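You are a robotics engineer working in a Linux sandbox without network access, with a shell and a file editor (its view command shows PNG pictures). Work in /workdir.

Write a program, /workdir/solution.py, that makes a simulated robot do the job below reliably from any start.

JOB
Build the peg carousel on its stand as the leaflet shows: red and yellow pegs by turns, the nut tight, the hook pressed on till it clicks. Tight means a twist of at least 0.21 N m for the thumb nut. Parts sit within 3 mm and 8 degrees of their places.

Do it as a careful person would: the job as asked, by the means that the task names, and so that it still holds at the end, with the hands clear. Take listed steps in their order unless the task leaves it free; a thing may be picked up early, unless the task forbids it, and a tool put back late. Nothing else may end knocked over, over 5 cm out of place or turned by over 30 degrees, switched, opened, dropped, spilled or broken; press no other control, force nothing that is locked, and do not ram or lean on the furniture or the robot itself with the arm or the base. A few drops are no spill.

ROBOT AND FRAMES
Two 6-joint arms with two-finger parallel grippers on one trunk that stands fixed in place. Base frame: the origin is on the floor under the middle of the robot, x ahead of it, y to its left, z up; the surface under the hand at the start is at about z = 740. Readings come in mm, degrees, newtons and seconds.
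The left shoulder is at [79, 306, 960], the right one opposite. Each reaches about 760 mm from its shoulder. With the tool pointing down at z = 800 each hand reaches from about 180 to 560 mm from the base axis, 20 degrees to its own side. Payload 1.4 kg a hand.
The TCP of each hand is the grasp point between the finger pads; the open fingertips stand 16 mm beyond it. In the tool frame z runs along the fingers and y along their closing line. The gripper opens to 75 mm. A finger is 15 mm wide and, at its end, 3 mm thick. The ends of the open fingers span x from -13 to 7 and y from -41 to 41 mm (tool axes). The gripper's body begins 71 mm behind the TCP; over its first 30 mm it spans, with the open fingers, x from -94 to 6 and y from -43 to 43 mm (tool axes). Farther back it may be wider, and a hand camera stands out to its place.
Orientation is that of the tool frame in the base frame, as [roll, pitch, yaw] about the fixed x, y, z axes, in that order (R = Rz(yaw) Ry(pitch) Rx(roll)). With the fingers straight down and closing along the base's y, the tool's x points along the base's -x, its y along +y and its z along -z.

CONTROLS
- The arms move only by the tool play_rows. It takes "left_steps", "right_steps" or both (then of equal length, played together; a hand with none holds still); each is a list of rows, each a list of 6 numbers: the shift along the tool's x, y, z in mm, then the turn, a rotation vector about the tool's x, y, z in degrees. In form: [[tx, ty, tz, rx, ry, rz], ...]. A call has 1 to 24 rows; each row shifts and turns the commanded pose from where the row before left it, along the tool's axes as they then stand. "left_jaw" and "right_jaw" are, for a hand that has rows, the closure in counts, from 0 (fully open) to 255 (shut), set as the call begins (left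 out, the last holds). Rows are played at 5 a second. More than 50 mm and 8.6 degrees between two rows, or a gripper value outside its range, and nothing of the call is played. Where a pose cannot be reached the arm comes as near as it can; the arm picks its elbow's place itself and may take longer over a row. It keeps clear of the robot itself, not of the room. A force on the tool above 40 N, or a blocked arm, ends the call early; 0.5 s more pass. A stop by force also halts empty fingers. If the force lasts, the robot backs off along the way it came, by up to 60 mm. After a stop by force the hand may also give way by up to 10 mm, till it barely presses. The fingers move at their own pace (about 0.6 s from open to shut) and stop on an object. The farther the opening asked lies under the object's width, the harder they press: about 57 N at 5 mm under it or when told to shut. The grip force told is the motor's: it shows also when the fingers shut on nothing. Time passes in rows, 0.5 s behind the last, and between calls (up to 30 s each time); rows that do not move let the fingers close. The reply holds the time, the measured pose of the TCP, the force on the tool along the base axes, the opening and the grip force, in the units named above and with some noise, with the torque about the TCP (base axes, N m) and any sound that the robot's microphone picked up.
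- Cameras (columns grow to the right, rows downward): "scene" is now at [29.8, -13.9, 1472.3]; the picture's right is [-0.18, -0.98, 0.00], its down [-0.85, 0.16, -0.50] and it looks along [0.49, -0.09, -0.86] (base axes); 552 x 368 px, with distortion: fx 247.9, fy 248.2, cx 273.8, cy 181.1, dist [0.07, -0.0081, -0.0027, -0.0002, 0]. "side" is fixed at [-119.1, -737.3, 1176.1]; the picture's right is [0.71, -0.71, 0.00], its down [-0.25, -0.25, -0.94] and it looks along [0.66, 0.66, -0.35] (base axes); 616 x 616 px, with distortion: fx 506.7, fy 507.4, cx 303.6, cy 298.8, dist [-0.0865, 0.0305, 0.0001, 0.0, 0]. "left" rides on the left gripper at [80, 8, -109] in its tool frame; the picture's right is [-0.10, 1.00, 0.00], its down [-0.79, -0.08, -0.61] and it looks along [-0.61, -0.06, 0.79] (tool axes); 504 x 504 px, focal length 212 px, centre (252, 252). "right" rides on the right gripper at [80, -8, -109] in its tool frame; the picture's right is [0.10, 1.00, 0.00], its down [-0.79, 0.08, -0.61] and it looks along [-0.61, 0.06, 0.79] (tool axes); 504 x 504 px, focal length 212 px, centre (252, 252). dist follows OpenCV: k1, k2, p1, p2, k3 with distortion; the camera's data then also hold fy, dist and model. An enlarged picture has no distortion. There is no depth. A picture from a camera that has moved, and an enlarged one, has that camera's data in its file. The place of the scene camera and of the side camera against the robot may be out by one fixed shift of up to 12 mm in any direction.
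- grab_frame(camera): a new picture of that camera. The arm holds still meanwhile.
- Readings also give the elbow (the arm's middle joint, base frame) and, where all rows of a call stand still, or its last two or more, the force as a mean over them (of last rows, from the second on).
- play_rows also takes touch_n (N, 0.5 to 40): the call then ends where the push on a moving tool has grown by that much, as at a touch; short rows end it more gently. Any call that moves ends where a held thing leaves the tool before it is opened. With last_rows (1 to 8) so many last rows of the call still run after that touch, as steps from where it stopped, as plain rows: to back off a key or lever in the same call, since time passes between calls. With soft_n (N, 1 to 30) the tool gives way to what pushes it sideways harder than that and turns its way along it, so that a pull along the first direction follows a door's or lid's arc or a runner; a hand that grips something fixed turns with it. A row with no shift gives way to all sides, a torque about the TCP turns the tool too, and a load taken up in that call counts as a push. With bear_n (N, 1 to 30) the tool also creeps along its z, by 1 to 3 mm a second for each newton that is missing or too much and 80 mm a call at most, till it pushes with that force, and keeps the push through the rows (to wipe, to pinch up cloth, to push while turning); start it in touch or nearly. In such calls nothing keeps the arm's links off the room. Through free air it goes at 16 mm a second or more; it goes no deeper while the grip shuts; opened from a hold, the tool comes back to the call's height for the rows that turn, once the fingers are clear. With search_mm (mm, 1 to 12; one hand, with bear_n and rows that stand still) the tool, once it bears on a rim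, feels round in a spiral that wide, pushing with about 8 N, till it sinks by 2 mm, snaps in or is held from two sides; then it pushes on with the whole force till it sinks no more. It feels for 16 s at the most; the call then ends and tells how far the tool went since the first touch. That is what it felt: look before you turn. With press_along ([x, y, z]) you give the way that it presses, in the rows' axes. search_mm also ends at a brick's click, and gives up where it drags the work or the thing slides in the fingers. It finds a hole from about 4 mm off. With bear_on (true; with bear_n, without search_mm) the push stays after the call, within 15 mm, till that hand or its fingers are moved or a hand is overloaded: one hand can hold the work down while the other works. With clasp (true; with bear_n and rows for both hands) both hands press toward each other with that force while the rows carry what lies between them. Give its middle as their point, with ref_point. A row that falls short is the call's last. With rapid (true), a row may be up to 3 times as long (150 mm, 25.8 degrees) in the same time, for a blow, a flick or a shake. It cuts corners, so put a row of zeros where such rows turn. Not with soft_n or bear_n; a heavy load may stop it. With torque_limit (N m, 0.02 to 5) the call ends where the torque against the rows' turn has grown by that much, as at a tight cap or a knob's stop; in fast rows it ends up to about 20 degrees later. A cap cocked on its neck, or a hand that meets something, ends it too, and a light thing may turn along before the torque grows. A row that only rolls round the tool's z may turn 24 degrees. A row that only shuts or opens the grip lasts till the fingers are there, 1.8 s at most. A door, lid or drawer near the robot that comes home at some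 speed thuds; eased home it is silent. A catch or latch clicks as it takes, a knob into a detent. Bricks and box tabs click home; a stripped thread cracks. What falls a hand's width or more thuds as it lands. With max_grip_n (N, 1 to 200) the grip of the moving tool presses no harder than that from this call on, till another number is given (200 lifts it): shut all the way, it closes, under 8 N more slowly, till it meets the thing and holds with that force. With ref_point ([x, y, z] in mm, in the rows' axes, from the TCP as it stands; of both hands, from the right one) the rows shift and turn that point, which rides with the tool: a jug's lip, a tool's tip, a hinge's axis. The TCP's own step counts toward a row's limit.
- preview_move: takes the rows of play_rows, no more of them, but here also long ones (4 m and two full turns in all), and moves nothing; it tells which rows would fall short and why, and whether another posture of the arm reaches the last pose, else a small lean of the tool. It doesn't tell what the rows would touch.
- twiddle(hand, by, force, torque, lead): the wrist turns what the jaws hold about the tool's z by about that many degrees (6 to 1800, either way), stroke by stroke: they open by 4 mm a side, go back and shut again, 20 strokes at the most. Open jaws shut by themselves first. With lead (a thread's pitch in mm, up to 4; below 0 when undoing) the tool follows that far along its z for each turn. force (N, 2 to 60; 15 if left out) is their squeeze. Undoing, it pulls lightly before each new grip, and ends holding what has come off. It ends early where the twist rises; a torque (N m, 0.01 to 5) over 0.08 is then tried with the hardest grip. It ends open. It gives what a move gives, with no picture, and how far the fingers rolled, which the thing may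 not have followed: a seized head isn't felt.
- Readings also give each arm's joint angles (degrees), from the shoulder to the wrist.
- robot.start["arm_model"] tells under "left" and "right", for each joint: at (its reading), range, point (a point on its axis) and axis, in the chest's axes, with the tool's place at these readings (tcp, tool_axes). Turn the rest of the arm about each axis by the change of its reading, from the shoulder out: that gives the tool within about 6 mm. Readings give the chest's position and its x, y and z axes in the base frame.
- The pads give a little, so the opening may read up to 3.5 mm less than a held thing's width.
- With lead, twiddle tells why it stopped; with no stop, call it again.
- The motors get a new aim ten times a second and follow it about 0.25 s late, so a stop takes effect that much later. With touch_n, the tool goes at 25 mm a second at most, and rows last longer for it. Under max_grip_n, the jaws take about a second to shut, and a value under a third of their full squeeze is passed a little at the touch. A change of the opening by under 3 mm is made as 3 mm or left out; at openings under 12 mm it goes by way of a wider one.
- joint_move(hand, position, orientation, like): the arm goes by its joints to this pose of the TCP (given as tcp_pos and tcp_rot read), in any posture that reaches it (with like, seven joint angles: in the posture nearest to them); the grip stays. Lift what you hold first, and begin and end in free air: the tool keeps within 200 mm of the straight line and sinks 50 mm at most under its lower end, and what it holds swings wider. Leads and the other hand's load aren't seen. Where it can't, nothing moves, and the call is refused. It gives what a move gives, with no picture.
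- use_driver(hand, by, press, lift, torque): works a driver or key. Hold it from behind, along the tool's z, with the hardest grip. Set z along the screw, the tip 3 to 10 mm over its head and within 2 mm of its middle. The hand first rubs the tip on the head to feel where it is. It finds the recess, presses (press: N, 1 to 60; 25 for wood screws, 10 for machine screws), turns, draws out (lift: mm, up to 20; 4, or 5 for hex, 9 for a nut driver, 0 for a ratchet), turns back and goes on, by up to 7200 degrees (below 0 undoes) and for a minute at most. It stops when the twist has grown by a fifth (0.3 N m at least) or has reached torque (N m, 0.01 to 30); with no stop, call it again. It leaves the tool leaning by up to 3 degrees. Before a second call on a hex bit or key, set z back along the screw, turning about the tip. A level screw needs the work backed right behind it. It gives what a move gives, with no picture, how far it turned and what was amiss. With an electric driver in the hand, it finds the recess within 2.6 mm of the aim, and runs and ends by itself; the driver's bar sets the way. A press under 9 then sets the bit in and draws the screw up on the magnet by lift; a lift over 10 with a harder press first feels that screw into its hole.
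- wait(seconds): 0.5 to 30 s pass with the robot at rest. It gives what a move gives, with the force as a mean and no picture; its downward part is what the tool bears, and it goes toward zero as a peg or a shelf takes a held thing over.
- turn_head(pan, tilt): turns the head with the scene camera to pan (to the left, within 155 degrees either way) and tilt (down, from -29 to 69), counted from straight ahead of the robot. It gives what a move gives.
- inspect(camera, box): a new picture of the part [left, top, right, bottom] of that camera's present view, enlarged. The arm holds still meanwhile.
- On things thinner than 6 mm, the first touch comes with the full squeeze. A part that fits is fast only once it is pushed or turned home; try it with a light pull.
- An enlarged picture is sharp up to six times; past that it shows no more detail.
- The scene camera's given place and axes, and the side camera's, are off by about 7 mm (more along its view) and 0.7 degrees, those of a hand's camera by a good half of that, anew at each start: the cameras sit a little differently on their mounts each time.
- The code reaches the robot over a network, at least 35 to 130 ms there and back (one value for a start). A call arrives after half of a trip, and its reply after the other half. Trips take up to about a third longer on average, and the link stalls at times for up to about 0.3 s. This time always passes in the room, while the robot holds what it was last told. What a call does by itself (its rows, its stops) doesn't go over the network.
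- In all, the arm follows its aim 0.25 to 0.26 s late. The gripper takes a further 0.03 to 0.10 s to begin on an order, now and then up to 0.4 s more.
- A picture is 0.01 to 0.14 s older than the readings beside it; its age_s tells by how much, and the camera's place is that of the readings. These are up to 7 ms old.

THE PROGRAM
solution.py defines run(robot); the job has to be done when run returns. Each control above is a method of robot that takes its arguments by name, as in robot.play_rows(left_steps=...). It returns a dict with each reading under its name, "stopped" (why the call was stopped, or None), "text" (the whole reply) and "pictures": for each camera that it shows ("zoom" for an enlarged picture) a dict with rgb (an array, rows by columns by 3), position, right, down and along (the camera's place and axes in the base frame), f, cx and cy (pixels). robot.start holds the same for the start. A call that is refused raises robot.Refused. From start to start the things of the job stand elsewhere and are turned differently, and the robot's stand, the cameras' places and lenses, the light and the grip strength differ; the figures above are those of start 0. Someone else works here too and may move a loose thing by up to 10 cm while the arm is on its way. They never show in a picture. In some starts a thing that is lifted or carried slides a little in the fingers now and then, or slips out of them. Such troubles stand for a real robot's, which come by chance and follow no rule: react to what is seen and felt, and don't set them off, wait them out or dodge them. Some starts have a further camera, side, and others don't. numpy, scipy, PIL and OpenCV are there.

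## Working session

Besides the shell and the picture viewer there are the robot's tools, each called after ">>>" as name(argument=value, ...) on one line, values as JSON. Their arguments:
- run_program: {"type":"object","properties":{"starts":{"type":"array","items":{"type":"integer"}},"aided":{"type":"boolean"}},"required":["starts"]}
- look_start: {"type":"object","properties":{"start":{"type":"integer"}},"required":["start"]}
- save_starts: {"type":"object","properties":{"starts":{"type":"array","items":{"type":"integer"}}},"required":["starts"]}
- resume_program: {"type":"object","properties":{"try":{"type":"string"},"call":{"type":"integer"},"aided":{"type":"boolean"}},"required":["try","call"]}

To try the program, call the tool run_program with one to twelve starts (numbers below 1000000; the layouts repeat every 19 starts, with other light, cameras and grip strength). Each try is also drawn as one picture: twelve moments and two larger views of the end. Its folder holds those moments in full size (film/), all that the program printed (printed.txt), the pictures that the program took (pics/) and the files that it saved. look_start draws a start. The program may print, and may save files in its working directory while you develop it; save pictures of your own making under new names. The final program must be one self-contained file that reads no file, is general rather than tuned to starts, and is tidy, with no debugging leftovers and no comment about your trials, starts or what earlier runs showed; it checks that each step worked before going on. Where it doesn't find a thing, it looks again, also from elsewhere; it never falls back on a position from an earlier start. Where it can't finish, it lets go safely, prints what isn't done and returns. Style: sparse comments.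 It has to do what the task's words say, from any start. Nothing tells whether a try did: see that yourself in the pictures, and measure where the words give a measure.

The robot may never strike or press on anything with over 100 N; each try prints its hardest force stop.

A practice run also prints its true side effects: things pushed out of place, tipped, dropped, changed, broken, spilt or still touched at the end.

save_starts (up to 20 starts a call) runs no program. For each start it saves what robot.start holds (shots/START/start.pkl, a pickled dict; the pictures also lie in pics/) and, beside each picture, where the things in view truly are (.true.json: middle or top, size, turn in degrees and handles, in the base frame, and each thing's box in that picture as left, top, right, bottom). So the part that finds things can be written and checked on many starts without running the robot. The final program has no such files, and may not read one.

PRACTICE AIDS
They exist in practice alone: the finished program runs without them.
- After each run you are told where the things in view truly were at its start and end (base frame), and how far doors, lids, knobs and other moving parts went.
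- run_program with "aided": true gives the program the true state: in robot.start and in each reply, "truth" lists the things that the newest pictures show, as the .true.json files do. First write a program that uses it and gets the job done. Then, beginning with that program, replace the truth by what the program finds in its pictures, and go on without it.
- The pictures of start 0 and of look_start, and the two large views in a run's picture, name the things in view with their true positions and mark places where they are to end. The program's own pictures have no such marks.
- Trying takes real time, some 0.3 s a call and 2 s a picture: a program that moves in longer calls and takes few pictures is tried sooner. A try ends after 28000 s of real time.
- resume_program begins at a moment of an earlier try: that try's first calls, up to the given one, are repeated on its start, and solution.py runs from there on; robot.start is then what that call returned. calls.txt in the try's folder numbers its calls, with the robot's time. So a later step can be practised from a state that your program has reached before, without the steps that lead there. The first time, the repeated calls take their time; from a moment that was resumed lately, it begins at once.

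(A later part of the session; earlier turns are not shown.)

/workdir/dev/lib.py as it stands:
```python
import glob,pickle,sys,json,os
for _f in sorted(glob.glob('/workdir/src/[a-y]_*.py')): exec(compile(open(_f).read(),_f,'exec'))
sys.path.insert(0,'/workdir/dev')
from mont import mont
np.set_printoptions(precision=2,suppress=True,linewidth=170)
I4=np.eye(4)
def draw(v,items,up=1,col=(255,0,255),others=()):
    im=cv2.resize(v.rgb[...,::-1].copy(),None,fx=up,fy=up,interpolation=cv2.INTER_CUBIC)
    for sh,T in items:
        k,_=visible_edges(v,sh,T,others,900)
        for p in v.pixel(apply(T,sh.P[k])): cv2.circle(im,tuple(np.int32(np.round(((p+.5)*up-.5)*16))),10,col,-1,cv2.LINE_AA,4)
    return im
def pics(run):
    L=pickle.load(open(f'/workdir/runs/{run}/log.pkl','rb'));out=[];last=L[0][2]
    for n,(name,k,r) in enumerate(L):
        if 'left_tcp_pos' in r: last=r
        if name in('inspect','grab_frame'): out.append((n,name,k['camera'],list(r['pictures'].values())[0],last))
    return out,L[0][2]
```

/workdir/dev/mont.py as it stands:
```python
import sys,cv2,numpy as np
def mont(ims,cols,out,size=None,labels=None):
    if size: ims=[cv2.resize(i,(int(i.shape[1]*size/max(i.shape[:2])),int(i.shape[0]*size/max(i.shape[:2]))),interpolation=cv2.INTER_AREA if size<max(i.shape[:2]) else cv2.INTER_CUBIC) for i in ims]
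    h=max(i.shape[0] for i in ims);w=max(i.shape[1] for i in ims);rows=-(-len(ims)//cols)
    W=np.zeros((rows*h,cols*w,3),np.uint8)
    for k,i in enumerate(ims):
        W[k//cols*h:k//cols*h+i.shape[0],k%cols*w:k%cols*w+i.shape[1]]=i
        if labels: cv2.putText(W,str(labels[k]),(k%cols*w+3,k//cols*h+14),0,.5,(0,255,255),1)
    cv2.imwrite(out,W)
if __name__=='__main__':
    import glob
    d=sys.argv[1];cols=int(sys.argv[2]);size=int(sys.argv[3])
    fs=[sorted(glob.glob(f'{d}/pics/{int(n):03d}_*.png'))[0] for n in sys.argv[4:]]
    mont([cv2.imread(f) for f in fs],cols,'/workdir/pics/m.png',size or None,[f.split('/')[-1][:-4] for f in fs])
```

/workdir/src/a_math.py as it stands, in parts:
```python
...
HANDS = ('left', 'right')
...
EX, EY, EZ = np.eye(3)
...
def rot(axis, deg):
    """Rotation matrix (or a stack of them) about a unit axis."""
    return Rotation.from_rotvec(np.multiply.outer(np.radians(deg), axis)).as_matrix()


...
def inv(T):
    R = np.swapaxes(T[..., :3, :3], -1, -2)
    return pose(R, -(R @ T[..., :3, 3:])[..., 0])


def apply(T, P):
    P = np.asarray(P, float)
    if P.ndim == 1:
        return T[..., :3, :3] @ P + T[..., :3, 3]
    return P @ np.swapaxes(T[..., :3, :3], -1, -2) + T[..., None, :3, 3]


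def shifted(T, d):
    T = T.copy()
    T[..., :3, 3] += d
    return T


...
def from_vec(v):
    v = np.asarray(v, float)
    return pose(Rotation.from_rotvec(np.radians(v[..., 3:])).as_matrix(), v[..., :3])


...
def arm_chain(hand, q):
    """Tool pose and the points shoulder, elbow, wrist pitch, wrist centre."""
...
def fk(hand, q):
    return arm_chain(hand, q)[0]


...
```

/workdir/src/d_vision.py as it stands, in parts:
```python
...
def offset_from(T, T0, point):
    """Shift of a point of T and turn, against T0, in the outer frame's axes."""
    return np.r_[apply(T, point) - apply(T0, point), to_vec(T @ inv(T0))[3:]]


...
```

```bash
cd /workdir; tail -n +9 /tmp/e1_4.txt | cut -c1-130 | awk 'NR<=15 || (NR>=34 && NR<=46)'; python3 - <<'E'
exec(open('/workdir/dev/lib.py').read())
L=pickle.load(open('dev/loc_006_start0.pkl','rb'))
for i,o in enumerate(L[:14]):
    e=offset_from(o['Tc']@inv(o['m']),o['Tr'],np.zeros(3));print(i,o['q'],'%.2f'%o['s'],e,o['F'])
E
```

```text
left [123.61 130.65 141.68] [1.07 1.01 0.93]
0 l [-17.    0.8 122.2  37.4   0.2   0.4] 0.70 594 1 [ 3.38 -2.51  2.01] [ 2.89 -3.65 -0.88]
1 l [-17.1   8.  114.4  37.7   0.2   0.3] 0.72 632 1 [ 5.78 -2.85  2.4 ] [ 2.91 -3.36 -0.78]
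2 l [-17.1  16.1 104.1  39.3   0.1   0.1] 0.79 631 1 [ 6.48 -3.84  2.57] [ 2.9  -3.31 -0.95]
3 l [-17.2  24.5  92.4  42.5   0.1  -0. ] 0.88 680 1 [ 6.62 -4.23  2.92] [ 2.87 -3.23 -0.95]
4 l [-17.3  33.6  78.4  47.4  -0.   -0.1] 0.90 697 1 [ 6.58 -5.33  2.75] [ 2.9  -3.13 -0.93]
5 l [-17.3  44.   60.9  54.4  -0.   -0.1] 0.93 653 1 [ 6.   -5.73  2.82] [ 2.92 -3.09 -0.93]
6 l [-17.3  50.9  48.4  59.9  -0.   -0.2] 0.92 626 1 [ 5.92 -6.31  2.8 ] [ 2.97 -3.1  -0.89]
7 l [-17.3  54.2  42.5  62.6  -0.   -0.2] 0.94 633 1 [ 5.51 -6.38  2.49] [ 3.   -3.1  -0.88]
8 l [-17.3  58.5  33.8  66.6  -0.   -0.2] 0.93 611 1 [ 5.17 -6.67  2.77] [ 2.99 -3.15 -0.88]
9 l [-17.3  67.9  19.5  74.1  -0.   -0.2] 0.91 604 1 [ 3.35 -6.55  0.85] [ 3.01 -3.02 -1.03]
10 l [  -6.2    2.9  105.8   81.6  -14.7 -106.9] 0.69 271 1 [ 8.27  7.24 -7.96] [ 0.09 -0.04 -2.63]
11 l [-18.4  13.5 103.3  36.1  22.7 -34.1] 0.82 706 1 [ 5.53 -1.85 -1.08] [ 3.09 -3.69 -0.11]
12 l [-25.1  19.4  84.2  69.8  -9.5  63.8] 0.76 491 1 [ 6.05 -8.21  1.92] [ 2.94 -3.22 -1.39]
13 l [   8.    35.5   63.3   82.4    2.5 -112.5] 0.82 336 1 [-4.17  1.56  0.61] [ 2.28 -2.76 -1.94]
right [117.73 119.69 118.8 ] [1.01 0.99 1.  ]
32 r [ 25.7  -0.2 122.4  37.4  -0.3   0.1] 0.78 596 1 [ 2.2  -3.64 -0.48] [-2.05 -0.47  3.04]
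33 r [ 25.8   8.  114.3  37.4  -0.3   0.2] 0.79 615 1 [ 1.98 -3.75 -0.67] [-2.03 -0.43  3.1 ]
34 r [ 25.8  16.3 104.   39.2  -0.2   0.2] 0.78 635 1 [ 1.96 -3.38 -0.63] [-2.   -0.4   3.14]
35 r [25.8 24.7 92.2 42.4 -0.2  0.3] 0.79 628 1 [ 1.99 -2.92 -1.01] [-1.99 -0.3   3.17]
36 r [25.9 33.6 78.3 47.3 -0.2  0.3] 0.86 630 1 [ 2.24 -2.92 -1.44] [-1.92 -0.31  3.17]
37 r [25.9 44.  60.8 54.4 -0.2  0.3] 0.89 697 1 [ 2.49 -2.32 -1.63] [-1.98 -0.31  3.18]
38 r [25.9 50.9 48.7 59.6 -0.2  0.3] 0.90 729 1 [ 2.96 -1.95 -1.94] [-1.99 -0.28  3.19]
39 r [25.9 54.4 42.1 62.7 -0.2  0.3] 0.90 726 1 [ 3.07 -2.15 -2.05] [-1.99 -0.27  3.21]
40 r [25.9 58.3 34.7 66.2 -0.2  0.3] 0.90 730 1 [ 3.14 -2.24 -1.96] [-2.01 -0.25  3.16]
41 r [25.9 65.8 20.1 73.1 -0.2  0.3] 0.89 732 1 [ 2.94 -1.78 -1.98] [-2.01 -0.3   3.2 ]
42 r [ 17.3  21.9  90.4  58.8 -18.9  40.6] 0.78 678 1 [-3.13 -2.97  0.15] [-1.83 -0.95  3.34]
43 r [ 21.   37.7  67.7  80.2 -10.9  53.4] 0.79 615 1 [ 0.89 -4.57  2.32] [-0.71  0.03  3.24]
0 [-26.5   0.9 122.4  37.1   0.1   0.7] 0.69 [ 0.61 -7.79  1.51 -4.27 -3.43  2.27] [3.8, -0.4, 0.8]
1 [-26.5   7.9 114.4  37.8   0.1   0.6] 0.70 [ 0.51 -8.17  2.13 -4.17 -3.39  2.31] [-2.8, 2.0, -1.9]
2 [-26.5  16.2 104.   39.2   0.1   0.4] 0.71 [-0.14 -8.84  2.62 -4.18 -3.36  2.37] [-4.1, 1.5, -0.6]
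3 [-26.6  24.6  92.3  42.5  -0.    0.4] 0.69 [-0.29 -8.26  2.67 -4.25 -3.32  2.38] [-4.4, 1.0, -0.4]
4 [-26.6  33.6  78.4  47.3  -0.    0.3] 0.71 [ 2.99 -9.1   2.37 -4.19 -2.98  2.24] [-4.8, 1.5, -1.6]
5 [-26.6  44.   60.7  54.5  -0.    0.3] 0.77 [ 2.39 -9.05  2.38 -4.19 -2.82  2.2 ] [-5.0, 1.9, -0.7]
6 [-26.6  50.9  48.2  59.7  -0.    0.3] 0.79 [ 2.53 -8.74  2.13 -4.19 -2.8   2.16] [-1.1, -0.1, 0.4]
7 [-26.6  54.1  42.6  62.5  -0.    0.3] 0.77 [ 1.29 -8.21  1.24 -4.16 -2.78  2.2 ] [-5.3, 3.1, -0.3]
8 [-26.6  58.9  33.3  66.9  -0.    0.3] 0.80 [ 0.24 -8.06  0.88 -4.12 -2.74  2.15] [3.7, -2.1, 1.8]
9 [-26.6  68.2  18.6  74.7  -0.    0.3] 0.18 [  0.05   0.93   2.21  -8.96 -18.28  -0.13] [5.1, -1.8, -1.0]
10 [-33.8  36.7  69.3  39.5  15.1 -47.3] 0.36 [-0.67 -3.1  -3.06  9.66 18.44  3.54] [-8.9, 5.5, -2.7]
11 [-47.7  46.2  54.6  71.  -36.3   5.2] 0.69 [-5.87 -7.82 -4.46 -6.28 -2.74  2.2 ] [-5.0, 7.3, -3.6]
12 [-28.1  29.8  87.2  32.5 -17.4 -98.9] 0.83 [ 0.97 -0.01  9.04 -4.46 -4.1   1.82] [3.2, -2.1, 0.7]
13 [-20.8  28.3  85.3  69.2   1.2  31.6] 0.66 [-2.48 -6.83 -7.35 -3.51 -3.61  2.89] [0.4, -0.2, -1.2]
```

```bash
cd /workdir; cat > dev/e2.py <<'E'
exec(open('/workdir/dev/lib.py').read())
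def grav(h,q):
    T,pts=arm_chain(h,q);R1=rot(EZ,q[0]);ay=R1@EY;R4=R1@rot(EY,q[1]+q[2]+q[3])
    sh,el,pi,wr=pts;com=apply(T,[-40,0,-90])
    ms=[(1.3,(sh+el)/2,1),(1.0,(el+pi)/2,2),(.5,(pi+wr)/2,3),(.9,com,5)]
    ax=[(EZ,sh),(ay,sh),(ay,el),(ay,pi),(R4@EX,wr),(T[:3,2],wr)]
    return np.array([sum(a@np.cross((p-o)/1000,[0,0,-9.81*m]) for m,p,k in ms if k>=j) for j,(a,o) in enumerate(ax)])
def fit(D,h,terms,verbose=True):
    G=np.array([grav(h,o['q']) for o in D]);Q=np.array([o['q'] for o in D])
    Tr=np.array([o['Tr'] for o in D]);Tc=np.array([o['Tc'] for o in D]);m=np.array([o['m'] for o in D]);F0=fk(h,Q)
    def model(x):
        dq=x[:6]+G*x[12:18]+(Q-Q.mean(0))*x[18:24]/100+np.sin(np.radians(Q))*x[24:30]+np.cos(np.radians(Q))*x[30:36]
        return shifted(fk(h,Q+dq)@inv(F0)@Tr@from_vec(x[42:48])@m@from_vec(x[6:12]),x[36:39])
    sig=np.r_[[2]*6,[3]*3,[.5]*3,[1 if 'g' in terms else 1e-4]*6,[1 if 's' in terms else 1e-4]*6,[1 if 'e' in terms else 1e-4]*12,[1 if 'b' in terms else 1e-4]*3,[1e-4]*3,[1e-4]*3,[3 if 't' in terms else 1e-4]*3]
    def err(x):
        M=model(x);return np.array([offset_from(a,b,inv(mm)[:3,3]) for a,b,mm in zip(Tc,M,m)])
    r=least_squares(lambda x:np.r_[(err(x*sig)/[.5,.5,.5,.15,.15,.15]).ravel(),x],np.zeros(48),loss='soft_l1')
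    x=r.x*sig;E=err(x)
    print(h[0],terms.ljust(5),'rms',np.sqrt((E**2).mean(0)),'med',np.median(np.linalg.norm(E[:,:3],axis=1)).round(2))
    if verbose: print('    dq',x[:6],'mount',x[6:12],'g',x[12:18],'s',x[18:24],'b',x[36:39],'t',x[45:48])
    return E
if __name__=='__main__':
  for run in ('006_start0','006_start1','006_start4'):
    L=pickle.load(open(f'dev/loc_{run}.pkl','rb'))
    for h in HANDS:
        D=[o for o in L if o['h']==h and o['s']>.66 and o['c']>300];print(run,h,len(D))
        for t in ('','g','gb','gsb','gsbe','gbt'): fit(D,h,t,t in('gb','gsb'))
E
python3 dev/e2.py
```

```text
006_start0 left 26
l       rms [4.84 2.89 2.69 0.21 0.42 0.2 ] med 5.33
l g     rms [4.02 2.3  1.   0.36 0.35 0.23] med 3.41
l gb    rms [1.69 1.1  1.24 0.17 0.33 0.18] med 1.82
    dq [-0.   -1.32 -0.05 -4.46  0.8  -2.7 ] mount [ 1.33 -0.24  5.03 -0.11 -0.21 -0.64] g [ 0.    0.07  0.15 -0.03  0.64  0.38] s [ 0.  0.  0.  0. -0. -0.] b [-15.25   4.11  -1.26] t [0. 0. 0.]
l gsb   rms [1.42 1.2  1.12 0.16 0.33 0.17] med 1.76
    dq [ 0.03 -0.79 -0.59 -4.43  0.8  -2.67] mount [ 1.41 -0.97  5.64 -0.1  -0.2  -0.65] g [-0.    0.03  0.14  0.74  0.69  0.29] s [ 0.31  1.33  1.17  1.79  0.09 -0.1 ] b [-16.03   4.24  -1.23] t [ 0. -0. -0.]
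l gsbe  rms [1.31 1.12 0.93 0.18 0.38 0.16] med 1.39
l gbt   rms [1.69 1.1  1.23 0.17 0.33 0.18] med 1.83
006_start0 right 32
r       rms [1.38 0.83 1.59 0.16 0.26 0.17] med 1.91
r g     rms [1.1  0.88 0.81 0.14 0.27 0.16] med 1.29
r gb    rms [0.45 0.66 0.78 0.14 0.22 0.16] med 0.64
    dq [-0.05 -1.1   0.7  -1.7  -0.19 -0.12] mount [-2.78 -1.35  0.06  0.09 -0.2   0.02] g [-0.    0.05 -0.03  0.49  0.2   0.31] s [-0. -0. -0.  0. -0. -0.] b [-4.67  0.84 -1.21] t [-0.  0. -0.]
r gsb   rms [0.41 0.62 0.78 0.14 0.22 0.13] med 0.55
    dq [-0.04 -0.93  0.55 -1.8  -0.19 -0.1 ] mount [-2.79 -1.21  0.1   0.09 -0.2   0.02] g [-0.    0.05 -0.01  0.51  0.29 -0.08] s [-0.53 -0.09 -0.01  0.09 -0.04 -0.12] b [-5.28  0.77 -0.62] t [0. 0. 0.]
r gsbe  rms [0.41 0.58 0.77 0.15 0.22 0.12] med 0.57
r gbt   rms [0.45 0.66 0.78 0.14 0.22 0.16] med 0.64
006_start1 left 31
l       rms [1.98 1.41 1.04 0.24 0.36 0.28] med 2.5
l g     rms [1.66 1.55 0.93 0.29 0.32 0.29] med 2.11
l gb    rms [1.59 1.08 0.94 0.24 0.33 0.26] med 1.65
    dq [-0.01 -0.4  -0.98 -1.16 -0.36 -1.38] mount [ 3.29 -2.08 -2.7   0.28  0.2  -0.09] g [ 0.    0.03  0.3  -0.23 -0.11  0.34] s [ 0.  0.  0. -0.  0. -0.] b [-4.36 -1.07 -0.58] t [-0. -0. -0.]
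l gsb   rms [1.39 1.18 0.86 0.24 0.34 0.26] med 1.43
    dq [-0.   -0.45 -0.83 -1.   -0.35 -1.37] mount [ 3.34 -2.49 -2.3   0.31  0.21 -0.1 ] g [-0.    0.05  0.17  0.19 -0.04  0.21] s [ 0.12  0.54  0.93  0.9   0.02 -0.08] b [-5.09 -0.92 -0.93] t [-0. -0. -0.]
l gsbe  rms [1.35 1.17 0.83 0.24 0.35 0.26] med 1.37
l gbt   rms [1.59 1.08 0.94 0.24 0.33 0.26] med 1.65
006_start1 right 32
r       rms [1.53 1.07 1.77 0.2  0.32 0.15] med 1.7
r g     rms [1.19 1.13 1.4  0.21 0.31 0.15] med 1.3
r gb    rms [0.79 1.   1.36 0.22 0.26 0.15] med 0.67
    dq [-0.17 -0.64  0.67 -1.91 -0.35 -1.25] mount [ 0.74 -1.23  6.63 -0.31  0.01 -0.13] g [ 0.    0.03 -0.    0.17 -0.55  0.22] s [-0. -0. -0. -0.  0. -0.] b [-4.16  0.11 -0.49] t [ 0. -0.  0.]
r gsb   rms [0.79 0.99 1.35 0.22 0.26 0.13] med 0.66
    dq [-0.16 -1.12  1.08 -1.97 -0.35 -1.24] mount [ 0.73 -1.17  6.47 -0.31  0.   -0.13] g [ 0.    0.1  -0.07  0.28 -0.31 -0.02] s [ 0.07 -0.78 -0.02  0.11  0.36 -0.12] b [-3.94  0.12 -0.51] t [-0. -0. -0.]
r gsbe  rms [0.73 0.96 1.37 0.21 0.26 0.12] med 0.67
r gbt   rms [0.79 1.   1.36 0.22 0.26 0.15] med 0.67
006_start4 left 30
l       rms [3.56 2.92 2.62 0.37 0.37 0.23] med 4.02
l g     rms [2.95 3.08 1.53 0.39 0.39 0.24] med 3.44
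l gb    rms [1.42 1.43 1.57 0.31 0.34 0.21] med 1.49
    dq [-1.01 -0.86 -1.37 -2.46 -2.54  0.93] mount [1.11 1.94 3.49 0.13 0.19 0.15] g [-0.    0.04  0.24 -0.23  0.26  0.22] s [ 0. -0.  0.  0. -0.  0.] b [-11.22  -2.33  -4.2 ] t [-0.  0.  0.]
l gsb   rms [1.26 1.49 1.39 0.3  0.34 0.21] med 1.68
    dq [-1.02 -0.05 -2.06 -2.8  -2.54  0.92] mount [1.09 1.24 3.87 0.16 0.19 0.16] g [ 0.   -0.    0.29  0.79 -0.19  0.16] s [-0.14  1.21  1.34  2.46 -0.66  0.09] b [-12.95  -1.83  -1.79] t [-0.  0. -0.]
l gsbe  rms [1.17 1.45 1.35 0.3  0.34 0.2 ] med 1.74
l gbt   rms [1.42 1.43 1.57 0.3  0.34 0.21] med 1.5
006_start4 right 32
r       rms [1.12 1.22 1.96 0.25 0.26 0.2 ] med 0.9
r g     rms [1.13 1.25 1.92 0.25 0.24 0.2 ] med 0.92
r gb    rms [1.   1.12 1.88 0.23 0.24 0.19] med 0.69
    dq [ 0.39 -0.31  0.03 -0.51  1.01 -3.21] mount [-2.52  0.    0.41 -0.41  0.08  0.05] g [-0.    0.03  0.11  0.01  0.5   0.03] s [-0. -0.  0.  0. -0.  0.] b [0.82 2.21 0.14] t [-0. -0.  0.]
r gsb   rms [0.99 1.12 1.88 0.23 0.24 0.19] med 0.71
    dq [ 0.39 -0.48  0.08 -0.48  1.   -3.21] mount [-2.53 -0.01  0.43 -0.41  0.08  0.05] g [0.   0.05 0.09 0.03 0.3  0.03] s [-0.   -0.21  0.02 -0.01 -0.24 -0.  ] b [0.81 2.2  0.04] t [-0. -0.  0.]
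r gsbe  rms [0.98 1.11 1.86 0.23 0.24 0.19] med 0.78
r gbt   rms [1.   1.12 1.88 0.23 0.24 0.19] med 0.68
```

```bash
cd /workdir; sed -i "s/\[1 if 'b' in terms else 1e-4\]\*3/[12 if 'b' in terms else 1e-4]*3/" dev/e2.py; sed -i "s/for t in ('','g','gb','gsb','gsbe','gbt'): fit(D,h,t,t in('gb','gsb'))/for t in ('b','gb','gsbe'): E=fit(D,h,t,t in('gb',))\n        if run[-1]=='4' and h=='left': print(np.c_[fit(D,h,'gb',0),[o['s'] for o in D],[o['q'] for o in D]].round(1))/" dev/e2.py; python3 dev/e2.py
```

```text
006_start0 left 26
l b     rms [1.74 1.09 1.34 0.19 0.39 0.18] med 1.72
l gb    rms [1.66 1.12 1.24 0.17 0.32 0.18] med 1.74
    dq [-0.02 -1.39 -0.26 -4.01  0.79 -2.73] mount [ 1.36  0.02  4.79 -0.11 -0.22 -0.63] g [-0.    0.07  0.11 -0.    0.59  0.36] s [ 0.  0.  0. -0. -0. -0.] b [-15.12   4.27  -3.7 ] t [ 0. -0. -0.]
l gsbe  rms [1.27 1.14 0.96 0.17 0.37 0.16] med 1.31
006_start0 right 32
r b     rms [0.61 0.78 0.85 0.15 0.23 0.16] med 0.69
r gb    rms [0.43 0.66 0.78 0.14 0.23 0.16] med 0.6
    dq [-0.07 -1.13  0.71 -1.61 -0.19 -0.14] mount [-2.77 -1.15 -0.14  0.09 -0.2   0.02] g [-0.    0.05 -0.05  0.49  0.13  0.29] s [-0. -0.  0.  0.  0. -0.] b [-4.61  1.05 -1.95] t [ 0. -0.  0.]
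r gsbe  rms [0.4  0.58 0.77 0.15 0.22 0.12] med 0.56
006_start1 left 31
l b     rms [1.52 1.08 0.98 0.23 0.36 0.26] med 1.71
l gb    rms [1.59 1.08 0.92 0.24 0.33 0.26] med 1.6
    dq [ 0.05 -0.5  -0.95 -1.06 -0.34 -1.33] mount [ 3.24 -1.93 -2.89  0.28  0.21 -0.09] g [-0.    0.04  0.28 -0.22 -0.15  0.32] s [ 0.  0.  0. -0. -0. -0.] b [-4.36 -1.57 -1.42] t [ 0.  0. -0.]
l gsbe  rms [1.34 1.16 0.82 0.24 0.35 0.26] med 1.4
006_start1 right 32
r b     rms [0.85 0.97 1.42 0.22 0.27 0.14] med 0.74
r gb    rms [0.79 0.99 1.36 0.22 0.26 0.15] med 0.66
    dq [-0.17 -0.61  0.61 -1.85 -0.35 -1.26] mount [ 0.74 -1.14  6.54 -0.3   0.01 -0.13] g [-0.    0.03 -0.01  0.17 -0.58  0.22] s [-0. -0.  0. -0.  0. -0.] b [-4.25  0.16 -0.87] t [-0. -0. -0.]
r gsbe  rms [0.73 0.95 1.37 0.21 0.26 0.12] med 0.67
006_start4 left 30
l b     rms [1.34 1.51 1.72 0.31 0.35 0.21] med 1.19
l gb    rms [1.41 1.45 1.57 0.3  0.34 0.21] med 1.52
    dq [-0.97 -1.03 -1.35 -2.18 -2.54  0.96] mount [1.08 2.63 2.8  0.14 0.18 0.14] g [-0.    0.05  0.19 -0.22  0.16  0.19] s [ 0.  0.  0.  0. -0.  0.] b [-10.82  -2.72  -6.66] t [-0.  0.  0.]
l gsbe  rms [1.15 1.46 1.35 0.3  0.35 0.2 ] med 1.77
l gb    rms [1.41 1.45 1.57 0.3  0.34 0.21] med 1.52
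[[  -3.5    0.4   -0.1   -0.1   -0.3   -0.     0.7  -17.     0.8  122.2   37.4    0.2    0.4]
 [  -0.9   -0.    -0.1   -0.    -0.     0.1    0.7  -17.1    8.   114.4   37.7    0.2    0.3]
 [  -0.1   -0.6   -0.2   -0.    -0.    -0.1    0.8  -17.1   16.1  104.1   39.3    0.1    0.1]
 [   0.3   -0.4    0.1   -0.    -0.    -0.1    0.9  -17.2   24.5   92.4   42.5    0.1   -0. ]
 [   0.4   -0.9   -0.1   -0.     0.    -0.1    0.9  -17.3   33.6   78.4   47.4   -0.    -0.1]
 [   0.2   -0.5    0.1    0.    -0.    -0.1    0.9  -17.3   44.    60.9   54.4   -0.    -0.1]
 [   0.2   -0.8    0.1    0.    -0.1   -0.1    0.9  -17.3   50.9   48.4   59.9   -0.    -0.2]
 [  -0.1   -0.6   -0.2    0.1   -0.1   -0.1    0.9  -17.3   54.2   42.5   62.6   -0.    -0.2]
 [  -0.3   -0.7   -0.     0.    -0.1   -0.1    0.9  -17.3   58.5   33.8   66.6   -0.    -0.2]
 [  -2.2    0.1   -1.2    0.1   -0.    -0.1    0.9  -17.3   67.9   19.5   74.1   -0.    -0.2]
 [   1.9    0.8   -0.1    0.2   -0.2    0.4    0.8  -18.4   13.5  103.3   36.1   22.7  -34.1]
 [   0.6    0.6   -0.5    0.2    0.     0.2    0.8  -25.1   19.4   84.2   69.8   -9.5   63.8]
 [  -0.1    0.2    2.8   -0.1    0.3   -0.     0.8    8.    35.5   63.3   82.4    2.5 -112.5]
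 [  -1.3   -0.3   -0.9   -0.1   -0.4    0.5    0.8  -23.    22.    87.5   73.3   -1.2  -25.5]
 [  -3.2    3.5    0.2   -0.1   -0.3   -0.     0.7  -36.8   12.6  106.3   45.6  -33.9   18.3]
 [   1.8    1.5   -0.4    0.3   -0.3    0.3    0.8  -41.7   32.9   79.5   75.2  -21.6   95.7]
 [   0.4    1.    -0.5    0.3    0.1   -0.     0.8   -9.4    9.   115.3   21.9   -7.1  -82.7]
 [  -2.5    0.7    2.8   -0.7    0.6    0.2    0.9   22.     7.8  113.7   49.1   19.8 -110.7]
 [  -0.2    1.2    3.4   -0.4    0.1    0.2    0.8   -4.4   38.    55.9   77.9   -7.7  -83.9]
 [   0.3   -0.7   -1.3    0.3   -0.1   -0.2    0.8  -47.2   20.    93.2   63.9    0.7   52. ]
 [   3.1    3.5    2.1   -0.5    1.3    0.5    0.8  -17.9   24.    78.3   77.7   10.3   88.4]
 [   0.4   -0.9   -0.6   -0.    -0.2   -0.2    0.8  -11.4   40.4   63.    82.4   20.4   63. ]
 [  -0.2   -2.3   -1.3    0.3   -0.1   -0.1    0.8  -31.7   27.1   67.    81.6   16.    89.9]
 [   0.5    0.7    2.9    0.3    0.5    0.     0.8  -20.3   41.5   60.    78.3   20.9   47.7]
 [  -1.8    3.1    1.1   -0.8   -0.1   -0.1    0.7  -32.2   23.    82.    73.9  -11.9   -8.2]
 [   0.2   -1.1   -0.6    0.3   -0.1   -0.1    0.8  -30.2    8.1  101.9   60.7   14.    66.5]
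 [  -1.2   -2.6    1.9   -0.1   -0.     0.1    0.8  -28.    22.8   84.1   80.9  -31.1    4.6]
 [   0.1   -1.    -0.4   -0.     0.1    0.     0.9    6.    12.6  107.4   35.1   17.7  -28.2]
 [   0.2    1.8    4.6   -0.6    0.3   -0.1    0.8  -31.9   18.4   82.5   78.3    3.6  -67.8]
 [   0.4    0.1    0.6   -0.3    0.7    0.5    0.8  -14.9   28.9   77.3   68.5   -1.7  -12.5]]
006_start4 right 32
r b     rms [1.01 1.11 1.91 0.24 0.26 0.19] med 0.66
r gb    rms [1.   1.12 1.88 0.23 0.24 0.19] med 0.73
    dq [ 0.38 -0.39  0.17 -0.5   1.01 -3.22] mount [-2.53  0.03  0.27 -0.42  0.08  0.05] g [0.   0.03 0.09 0.03 0.47 0.04] s [ 0. -0.  0.  0. -0. -0.] b [ 1.06  2.43 -0.06] t [-0. -0.  0.]
r gsbe  rms [0.98 1.1  1.85 0.23 0.24 0.19] med 0.73
```

```bash
cd /workdir
python3 - <<'E'
exec(open('/workdir/dev/lib.py').read())
L=pickle.load(open('runs/006_start1/log.pkl','rb'))
for n,k,r in L[1:5]:
    print(n,k);print({a:b for a,b in r.items() if a!='pictures'})
    for c,p in r.get('pictures',{}).items(): print(c,{a:b for a,b in p.items() if a!='rgb'})
E
python3 - <<'E'
import json,numpy as np
for s in range(19):
    T=json.load(open(f'/workdir/shots/{s}/pics/000_side.true.json'))['things']
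    names={t['name']+str(t['centre']) for t in T}
    for c in ('scene','left','right'):
        for t in json.load(open(f'/workdir/shots/{s}/pics/000_{c}.true.json'))['things']:
            if t['name']+str(t['centre']) not in names: T.append(t);names.add(t['name']+str(t['centre']))
    o=[]
    for t in T:
        d=min(np.hypot(t['centre'][0]-60,t['centre'][1]-y) for y in(300,-300))
        if d>590: o.append('%s%s d%d t%d'%(t['name'].split()[-1][:3],tuple(int(v) for v in t['centre']),d,t['tilt']))
    print(s,len(T),*o)
E
```

```text
joint_move {'hand': 'right', 'position': [150.0, -450.0, 1000.0], 'orientation': [180.0, 10.000000000000002, 120.00000000000001], 'like': [-59.10979558781575, -20.614926380913356, 0.0, 115.89533635100601, 74.72077263947943, 90.1545763421948, 0.8766823339242167]}
{'stopped': None, 'text': 'time_s: 1.5\nleft_tcp_pos: [306.8, 296.8, 1014.2]\nleft_tcp_rot: [-179.4, 0.4, 179.3]\nleft_contact_force: [-1.0, 0.2, 0.3]\nleft_moment: [-0.02, 0.03, -0.01]\nleft_width: 75.0\nleft_gripper_force: 0.0\nleft_joint angles: [0.4, 4.1, 0.0, 92.5, 83.0, 89.4, -0.3]\nleft_elbow: [99.2, 299.9, 1222.9]\nright_tcp_pos: [149.6, -450.7, 1000.3]\nright_tcp_rot: [-179.5, 9.5, 119.5]\nright_contact_force: [1.4, -1.5, 2.3]\nright_moment: [0.02, 0.05, -0.1]\nright_width: 75.0\nright_gripper_force: 0.1\nright_joint angles: [-58.9, -20.1, 0.0, 115.5, 75.1, 90.8, 1.6]\nright_elbow: [23.2, -239.0, 1207.9]\nchest position: [0.1, 0.1, 960.2]\nchest axes: [[1.0, -0.0001, 0.0], [0.0001, 1.0, 0.0], [0.0, 0.0, 1.0]]\nhead pan, tilt: [-9.5, 57.2]', 'time_s': 1.5, 'left_tcp_pos': [306.8, 296.8, 1014.2], 'left_tcp_rot': [-179.4, 0.4, 179.3], 'left_contact_force': [-1.0, 0.2, 0.3], 'left_moment': [-0.02, 0.03, -0.01], 'left_width': 75.0, 'left_gripper_force': 0.0, 'left_joint angles':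 [0.4, 4.1, 0.0, 92.5, 83.0, 89.4, -0.3], 'left_elbow': [99.2, 299.9, 1222.9], 'right_tcp_pos': [149.6, -450.7, 1000.3], 'right_tcp_rot': [-179.5, 9.5, 119.5], 'right_contact_force': [1.4, -1.5, 2.3], 'right_moment': [0.02, 0.05, -0.1], 'right_width': 75.0, 'right_gripper_force': 0.1, 'right_joint angles': [-58.9, -20.1, 0.0, 115.5, 75.1, 90.8, 1.6], 'right_elbow': [23.2, -239.0, 1207.9], 'chest position': [0.1, 0.1, 960.2], 'chest axes': [[1.0, -0.0001, 0.0], [0.0001, 1.0, 0.0], [0.0, 0.0, 1.0]], 'head pan, tilt': [-9.5, 57.2], 'truth': [{'name': 'carousel arm', 'centre': [375.0, 166.0, 763.0], 'size': [119.0, 22.0, 22.0], 'yaw': -90.0, 'tilt': 0, 'foot_top_z': [752.0, 774.0]}, {'name': 'carousel arm', 'centre': [507.0, 264.0, 755.0], 'size': [119.0, 22.0, 22.0], 'yaw': 80.0, 'tilt': 90, 'foot_top_z': [744.0, 766.0]}, {'name': 'carousel arm', 'centre': [428.0, 28.0, 755.0], 'size': [119.0, 22.0, 22.0], 'yaw': 158.0, 'tilt': 6, 'foot_top_z': [738.0, 773.0]}, {'name': 'carousel arm', 'centre': [604.0, 33.0, 755.0], 'size': [119.0, 22.0, 22.0], 'yaw': 108.0, 'tilt': 6, 'foot_top_z': [738.0, 773.0]}, {'name': 'carousel arm', 'centre': [559.0, 166.0, 763.0], 'size': [119.0, 22.0, 22.0], 'yaw': -90.0, 'tilt': 0, 'foot_top_z': [752.0, 774.0]}, {'name': 'carousel arm', 'centre': [633.0, 169.0, 762.0], 'size': [119.0, 22.0, 22.0], 'yaw': -120.0, 'tilt': 3, 'foot_top_z': [748.0, 775.0]}, {'name': 'hub cover', 'centre': [653.0, -416.0, 757.0], 'size': [92.0, 92.0, 16.0], 'yaw': 12.0, 'tilt': 0, 'foot_top_z': [749.0, 765.0]}, {'name': 'red hanging peg', 'centre': [480.0, -263.0, 781.0], 'size': [17.0, 21.0, 64.0], 'yaw': -1.0, 'tilt': 0, 'foot_top_z': [749.0, 813.0]}, {'name': 'red hanging peg', 'centre': [505.0, -351.0, 781.0], 'size': [17.0, 21.0, 64.0], 'yaw': 27.0, 'tilt': 0, 'foot_top_z':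 [749.0, 813.0]}, {'name': 'red hanging peg', 'centre': [514.0, -432.0, 781.0], 'size': [17.0, 21.0, 64.0], 'yaw': -89.0, 'tilt': 0, 'foot_top_z': [749.0, 813.0]}, {'name': 'yellow hanging peg', 'centre': [439.0, -238.0, 781.0], 'size': [17.0, 21.0, 64.0], 'yaw': 43.0, 'tilt': 0, 'foot_top_z': [749.0, 813.0]}, {'name': 'yellow hanging peg', 'centre': [360.0, -375.0, 781.0], 'size': [17.0, 21.0, 64.0], 'yaw': -81.0, 'tilt': 0, 'foot_top_z': [749.0, 813.0]}, {'name': 'yellow hanging peg', 'centre': [358.0, -413.0, 781.0], 'size': [17.0, 21.0, 64.0], 'yaw': -159.0, 'tilt': 0, 'foot_top_z': [749.0, 813.0]}, {'name': 'thumb nut', 'centre': [588.0, -279.0, 754.0], 'size': [29.0, 29.0, 11.0], 'yaw': -133.0, 'tilt': 0, 'foot_top_z': [749.0, 760.0]}, {'name': 'swivel hook', 'centre': [569.0, -199.0, 756.0], 'size': [49.0, 20.0, 80.0], 'yaw': -168.0, 'tilt': 96, 'foot_top_z': [742.0, 771.0]}]}
joint_move {'hand': 'left', 'position': [320.76169226574484, 151.66477206440473, 900.0], 'orientation': [-179.99999999999997, 20.000000000000004, 150.3664606634298], 'like': [29.633539336570202, 0.22028267891967016, 0.0, 122.78487108575456, 36.99484623532578, 90.0, 7.763349681295797e-16]}
{'stopped': None, 'text': 'time_s: 2.6\nleft_tcp_pos: [322.1, 150.7, 899.7]\nleft_tcp_rot: [-179.5, 19.8, 150.4]\nleft_contact_force: [1.5, -0.5, 0.9]\nleft_moment: [-0.02, 0.07, -0.06]\nleft_width: 75.0\nleft_gripper_force: 0.1\nleft_joint angles: [29.4, 0.8, 0.0, 122.3, 37.2, 89.4, -0.1]\nleft_elbow: [80.9, 288.0, 1224.1]\nright_tcp_pos: [149.5, -450.7, 1000.2]\nright_tcp_rot: [-179.4, 9.5, 119.7]\nright_contact_force: [1.5, -1.5, 1.0]\nright_moment: [-0.01, 0.05, -0.1]\nright_width: 75.0\nright_gripper_force: 0.0\nright_joint angles: [-58.9, -20.1, 0.0, 115.5, 75.1, 90.8, 1.4]\nright_elbow: [23.9, -239.9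, 1208.0]\nchest position: [0.1, 0.1, 960.2]\nchest axes: [[1.0, 0.0, 0.0], [0.0, 1.0, 0.0], [0.0, 0.0, 1.0]]\nhead pan, tilt: [-9.5, 57.2]', 'time_s': 2.6, 'left_tcp_pos': [322.1, 150.7, 899.7], 'left_tcp_rot': [-179.5, 19.8, 150.4], 'left_contact_force': [1.5, -0.5, 0.9], 'left_moment': [-0.02, 0.07, -0.06], 'left_width': 75.0, 'left_gripper_force': 0.1, 'left_joint angles': [29.4, 0.8, 0.0, 122.3, 37.2, 89.4, -0.1], 'left_elbow': [80.9, 288.0, 1224.1], 'right_tcp_pos': [149.5, -450.7, 1000.2], 'right_tcp_rot': [-179.4, 9.5, 119.7], 'right_contact_force': [1.5, -1.5, 1.0], 'right_moment': [-0.01, 0.05, -0.1], 'right_width': 75.0, 'right_gripper_force': 0.0, 'right_joint angles': [-58.9, -20.1, 0.0, 115.5, 75.1, 90.8, 1.4], 'right_elbow': [23.9, -239.9, 1208.0], 'chest position': [0.1, 0.1, 960.2], 'chest axes': [[1.0, 0.0, 0.0], [0.0, 1.0, 0.0], [0.0, 0.0, 1.0]], 'head pan, tilt': [-9.5, 57.2], 'truth': [{'name': 'carousel arm', 'centre': [375.0, 166.0, 763.0], 'size': [119.0, 22.0, 22.0], 'yaw': -90.0, 'tilt': 0, 'foot_top_z': [752.0, 774.0]}, {'name': 'carousel arm', 'centre': [507.0, 264.0, 755.0], 'size': [119.0, 22.0, 22.0], 'yaw': 80.0, 'tilt': 90, 'foot_top_z': [744.0, 766.0]}, {'name': 'carousel arm', 'centre': [428.0, 28.0, 755.0], 'size': [119.0, 22.0, 22.0], 'yaw': 158.0, 'tilt': 6, 'foot_top_z': [738.0, 773.0]}, {'name': 'carousel arm', 'centre': [604.0, 33.0, 755.0], 'size': [119.0, 22.0, 22.0], 'yaw': 108.0, 'tilt': 6, 'foot_top_z': [738.0, 773.0]}, {'name': 'carousel arm', 'centre': [559.0, 166.0, 763.0], 'size': [119.0, 22.0, 22.0], 'yaw': -90.0, 'tilt': 0, 'foot_top_z': [752.0, 774.0]}, {'name': 'carousel arm', 'centre': [633.0, 169.0, 762.0], 'size': [119.0, 22.0, 22.0], 'yaw': -120.0, 'tilt': 3, 'foot_top_z': [748.0, 775.0]}, {'name': 'hub cover', 'centre':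 [653.0, -416.0, 757.0], 'size': [92.0, 92.0, 16.0], 'yaw': 12.0, 'tilt': 0, 'foot_top_z': [749.0, 765.0]}, {'name': 'red hanging peg', 'centre': [480.0, -263.0, 781.0], 'size': [17.0, 21.0, 64.0], 'yaw': -1.0, 'tilt': 0, 'foot_top_z': [749.0, 813.0]}, {'name': 'red hanging peg', 'centre': [505.0, -351.0, 781.0], 'size': [17.0, 21.0, 64.0], 'yaw': 27.0, 'tilt': 0, 'foot_top_z': [749.0, 813.0]}, {'name': 'red hanging peg', 'centre': [514.0, -432.0, 781.0], 'size': [17.0, 21.0, 64.0], 'yaw': -89.0, 'tilt': 0, 'foot_top_z': [749.0, 813.0]}, {'name': 'yellow hanging peg', 'centre': [439.0, -238.0, 781.0], 'size': [17.0, 21.0, 64.0], 'yaw': 43.0, 'tilt': 0, 'foot_top_z': [749.0, 813.0]}, {'name': 'yellow hanging peg', 'centre': [360.0, -375.0, 781.0], 'size': [17.0, 21.0, 64.0], 'yaw': -81.0, 'tilt': 0, 'foot_top_z': [749.0, 813.0]}, {'name': 'yellow hanging peg', 'centre': [358.0, -413.0, 781.0], 'size': [17.0, 21.0, 64.0], 'yaw': -159.0, 'tilt': 0, 'foot_top_z': [749.0, 813.0]}, {'name': 'thumb nut', 'centre': [588.0, -279.0, 754.0], 'size': [29.0, 29.0, 11.0], 'yaw': -133.0, 'tilt': 0, 'foot_top_z': [749.0, 760.0]}, {'name': 'swivel hook', 'centre': [569.0, -199.0, 756.0], 'size': [49.0, 20.0, 80.0], 'yaw': -168.0, 'tilt': 96, 'foot_top_z': [742.0, 771.0]}, {'name': 'carousel hub', 'centre': [510.0, -100.0, 828.0], 'size': [86.0, 99.0, 66.0], 'yaw': -90.0, 'tilt': 0, 'foot_top_z': [795.0, 861.0]}]}
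wait {'seconds': 0.5}
{'stopped': None, 'text': 'time_s: 3.7\nleft_tcp_pos: [322.1, 151.0, 899.7]\nleft_tcp_rot: [-179.6, 19.7, 150.4]\nleft_contact_force: [2.4, -0.7, 0.3]\nleft_mean force: [2.21, -0.62, 0.67]\nleft_moment: [0.0, 0.04, -0.05]\nleft_width: 75.0\nleft_gripper_force: 0.0\nleft_joint angles: [29.5, 0.8, 0.0, 122.3, 37.2, 89.6, -0.2]\nleft_elbow: [80.9, 288.0, 1224.1]\nright_tcp_pos: [149.4, -450.7, 1000.2]\nright_tcp_rot: [-179.4, 9.5, 119.8]\nright_contact_force: [2.0, -0.7, 1.4]\nright_mean force: [1.58, -1.17, 1.2]\nright_moment: [0.0, 0.06, -0.04]\nright_width: 75.0\nright_gripper_force: 0.1\nright_joint angles: [-58.9, -20.1, 0.0, 115.5, 75.1, 90.8, 1.3]\nright_elbow: [23.9, -239.1, 1208.0]\nchest position: [0.1, 0.1, 960.2]\nchest axes: [[1.0, 0.0, 0.0], [0.0, 1.0, 0.0], [0.0, 0.0, 1.0]]\nhead pan, tilt: [-9.5, 57.2]', 'time_s': 3.7, 'left_tcp_pos': [322.1, 151.0, 899.7], 'left_tcp_rot': [-179.6, 19.7, 150.4], 'left_contact_force': [2.4, -0.7, 0.3], 'left_mean force': [2.21, -0.62, 0.67], 'left_moment': [0.0, 0.04, -0.05], 'left_width': 75.0, 'left_gripper_force': 0.0, 'left_joint angles': [29.5, 0.8, 0.0, 122.3, 37.2, 89.6, -0.2], 'left_elbow': [80.9, 288.0, 1224.1], 'right_tcp_pos': [149.4, -450.7, 1000.2], 'right_tcp_rot': [-179.4, 9.5, 119.8], 'right_contact_force': [2.0, -0.7, 1.4], 'right_mean force': [1.58, -1.17, 1.2], 'right_moment': [0.0, 0.06, -0.04], 'right_width': 75.0, 'right_gripper_force': 0.1, 'right_joint angles': [-58.9, -20.1, 0.0, 115.5, 75.1, 90.8, 1.3], 'right_elbow': [23.9, -239.1, 1208.0], 'chest position': [0.1, 0.1, 960.2], 'chest axes': [[1.0, 0.0, 0.0], [0.0, 1.0, 0.0], [0.0, 0.0, 1.0]], 'head pan, tilt': [-9.5, 57.2], 'truth': [{'name': 'carousel arm', 'centre': [375.0, 166.0, 763.0], 'size': [119.0, 22.0, 22.0], 'yaw': -90.0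, 'tilt': 0, 'foot_top_z': [752.0, 774.0]}, {'name': 'carousel arm', 'centre': [507.0, 264.0, 755.0], 'size': [119.0, 22.0, 22.0], 'yaw': 80.0, 'tilt': 90, 'foot_top_z': [744.0, 766.0]}, {'name': 'carousel arm', 'centre': [428.0, 28.0, 755.0], 'size': [119.0, 22.0, 22.0], 'yaw': 158.0, 'tilt': 6, 'foot_top_z': [738.0, 773.0]}, {'name': 'carousel arm', 'centre': [604.0, 33.0, 755.0], 'size': [119.0, 22.0, 22.0], 'yaw': 108.0, 'tilt': 6, 'foot_top_z': [738.0, 773.0]}, {'name': 'carousel arm', 'centre': [559.0, 166.0, 763.0], 'size': [119.0, 22.0, 22.0], 'yaw': -90.0, 'tilt': 0, 'foot_top_z': [752.0, 774.0]}, {'name': 'carousel arm', 'centre': [633.0, 169.0, 762.0], 'size': [119.0, 22.0, 22.0], 'yaw': -120.0, 'tilt': 3, 'foot_top_z': [748.0, 775.0]}, {'name': 'hub cover', 'centre': [653.0, -416.0, 757.0], 'size': [92.0, 92.0, 16.0], 'yaw': 12.0, 'tilt': 0, 'foot_top_z': [749.0, 765.0]}, {'name': 'red hanging peg', 'centre': [480.0, -263.0, 781.0], 'size': [17.0, 21.0, 64.0], 'yaw': -1.0, 'tilt': 0, 'foot_top_z': [749.0, 813.0]}, {'name': 'red hanging peg', 'centre': [505.0, -351.0, 781.0], 'size': [17.0, 21.0, 64.0], 'yaw': 27.0, 'tilt': 0, 'foot_top_z': [749.0, 813.0]}, {'name': 'red hanging peg', 'centre': [514.0, -432.0, 781.0], 'size': [17.0, 21.0, 64.0], 'yaw': -89.0, 'tilt': 0, 'foot_top_z': [749.0, 813.0]}, {'name': 'yellow hanging peg', 'centre': [439.0, -238.0, 781.0], 'size': [17.0, 21.0, 64.0], 'yaw': 43.0, 'tilt': 0, 'foot_top_z': [749.0, 813.0]}, {'name': 'yellow hanging peg', 'centre': [360.0, -375.0, 781.0], 'size': [17.0, 21.0, 64.0], 'yaw': -81.0, 'tilt': 0, 'foot_top_z': [749.0, 813.0]}, {'name': 'yellow hanging peg', 'centre': [358.0, -413.0, 781.0], 'size': [17.0, 21.0, 64.0], 'yaw': -159.0, 'tilt': 0, 'foot_top_z': [749.0, 813.0]}, {'name': 'thumb nut',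 'centre': [588.0, -279.0, 754.0], 'size': [29.0, 29.0, 11.0], 'yaw': -133.0, 'tilt': 0, 'foot_top_z': [749.0, 760.0]}, {'name': 'swivel hook', 'centre': [569.0, -199.0, 756.0], 'size': [49.0, 20.0, 80.0], 'yaw': -168.0, 'tilt': 96, 'foot_top_z': [742.0, 771.0]}, {'name': 'carousel hub', 'centre': [510.0, -100.0, 828.0], 'size': [86.0, 99.0, 66.0], 'yaw': -90.0, 'tilt': 0, 'foot_top_z': [795.0, 861.0]}]}
grab_frame {'camera': 'left'}
{'stopped': None, 'text': 'taken', 'taken': '', 'truth': [{'name': 'carousel arm', 'centre': [375.0, 166.0, 763.0], 'size': [119.0, 22.0, 22.0], 'yaw': -90.0, 'tilt': 0, 'foot_top_z': [752.0, 774.0]}, {'name': 'carousel arm', 'centre': [507.0, 264.0, 755.0], 'size': [119.0, 22.0, 22.0], 'yaw': 80.0, 'tilt': 90, 'foot_top_z': [744.0, 766.0]}, {'name': 'carousel arm', 'centre': [428.0, 28.0, 755.0], 'size': [119.0, 22.0, 22.0], 'yaw': 158.0, 'tilt': 6, 'foot_top_z': [738.0, 773.0]}, {'name': 'carousel arm', 'centre': [604.0, 33.0, 755.0], 'size': [119.0, 22.0, 22.0], 'yaw': 108.0, 'tilt': 6, 'foot_top_z': [738.0, 773.0]}, {'name': 'carousel arm', 'centre': [559.0, 166.0, 763.0], 'size': [119.0, 22.0, 22.0], 'yaw': -90.0, 'tilt': 0, 'foot_top_z': [752.0, 774.0]}, {'name': 'carousel arm', 'centre': [633.0, 169.0, 762.0], 'size': [119.0, 22.0, 22.0], 'yaw': -120.0, 'tilt': 3, 'foot_top_z': [748.0, 775.0]}, {'name': 'hub cover', 'centre': [653.0, -416.0, 757.0], 'size': [92.0, 92.0, 16.0], 'yaw': 12.0, 'tilt': 0, 'foot_top_z': [749.0, 765.0]}, {'name': 'red hanging peg', 'centre': [480.0, -263.0, 781.0], 'size': [17.0, 21.0, 64.0], 'yaw': -1.0, 'tilt': 0, 'foot_top_z': [749.0, 813.0]}, {'name': 'red hanging peg', 'centre': [505.0, -351.0, 781.0], 'size': [17.0, 21.0, 64.0], 'yaw': 27.0, 'tilt': 0, 'foot_top_z': [749.0, 813.0]}, {'name': 'red hanging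 peg', 'centre': [514.0, -432.0, 781.0], 'size': [17.0, 21.0, 64.0], 'yaw': -89.0, 'tilt': 0, 'foot_top_z': [749.0, 813.0]}, {'name': 'yellow hanging peg', 'centre': [439.0, -238.0, 781.0], 'size': [17.0, 21.0, 64.0], 'yaw': 43.0, 'tilt': 0, 'foot_top_z': [749.0, 813.0]}, {'name': 'yellow hanging peg', 'centre': [360.0, -375.0, 781.0], 'size': [17.0, 21.0, 64.0], 'yaw': -81.0, 'tilt': 0, 'foot_top_z': [749.0, 813.0]}, {'name': 'yellow hanging peg', 'centre': [358.0, -413.0, 781.0], 'size': [17.0, 21.0, 64.0], 'yaw': -159.0, 'tilt': 0, 'foot_top_z': [749.0, 813.0]}, {'name': 'thumb nut', 'centre': [588.0, -279.0, 754.0], 'size': [29.0, 29.0, 11.0], 'yaw': -133.0, 'tilt': 0, 'foot_top_z': [749.0, 760.0]}, {'name': 'swivel hook', 'centre': [569.0, -199.0, 756.0], 'size': [49.0, 20.0, 80.0], 'yaw': -168.0, 'tilt': 96, 'foot_top_z': [742.0, 771.0]}, {'name': 'carousel hub', 'centre': [510.0, -100.0, 828.0], 'size': [86.0, 99.0, 66.0], 'yaw': -90.0, 'tilt': 0, 'foot_top_z': [795.0, 861.0]}]}
left {'position': array([229. , 214.3, 975.6]), 'right': array([0.57, 0.82, 0.03]), 'down': array([ 0.43, -0.33,  0.84]), 'along': array([ 0.7 , -0.47, -0.54]), 'f': 211.9, 'cx': 252.0, 'cy': 252.0, 'age_s': 0.027}
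0 16 arm(645, 45, 755) d638 t6 arm(703, 194, 759) d651 t8 cov(656, -406, 757) d605 t0
1 16 arm(604, 33, 755) d605 t6 cov(653, -416, 757) d604 t0
2 16 arm(660, 295, 763) d600 t5 arm(652, 150, 755) d610 t6
3 15 arm(674, 322, 750) d614 t1
4 16 arm(642, 404, 752) d591 t11
5 16 arm(609, 548, 750) d602 t1 cov(621, -96, 755) d596 t9
6 15 arm(671, 397, 753) d618 t85
7 16 arm(649, 410, 752) d599 t11
8 16 arm(639, 31, 755) d638 t6 cov(685, -368, 753) d628 t7
9 15 arm(671, 133, 755) d633 t6 arm(709, 291, 752) d649 t11 cov(678, -295, 757) d618 t0 nut(650, -200, 754) d598 t0
10 16 arm(688, 270, 752) d628 t11 arm(663, 187, 757) d613 t6
11 15
12 16 arm(657, 119, 755) d623 t6 arm(720, 285, 752) d660 t11 cov(793, -302, 748) d733 t0
13 15
14 15 arm(711, 178, 759) d662 t161 cov(675, -337, 757) d616 t0
15 15 arm(632, 450, 758) d591 t95 cov(743, -130, 748) d703 t0
16 15 arm(646, 121, 755) d612 t6 arm(671, 320, 762) d611 t2 nut(650, -200, 754) d598 t0 hoo(630, -107, 756) d601 t96
17 16 cov(673, 0, 748) d682 t0
18 15 arm(695, 293, 751) d635 t180
```

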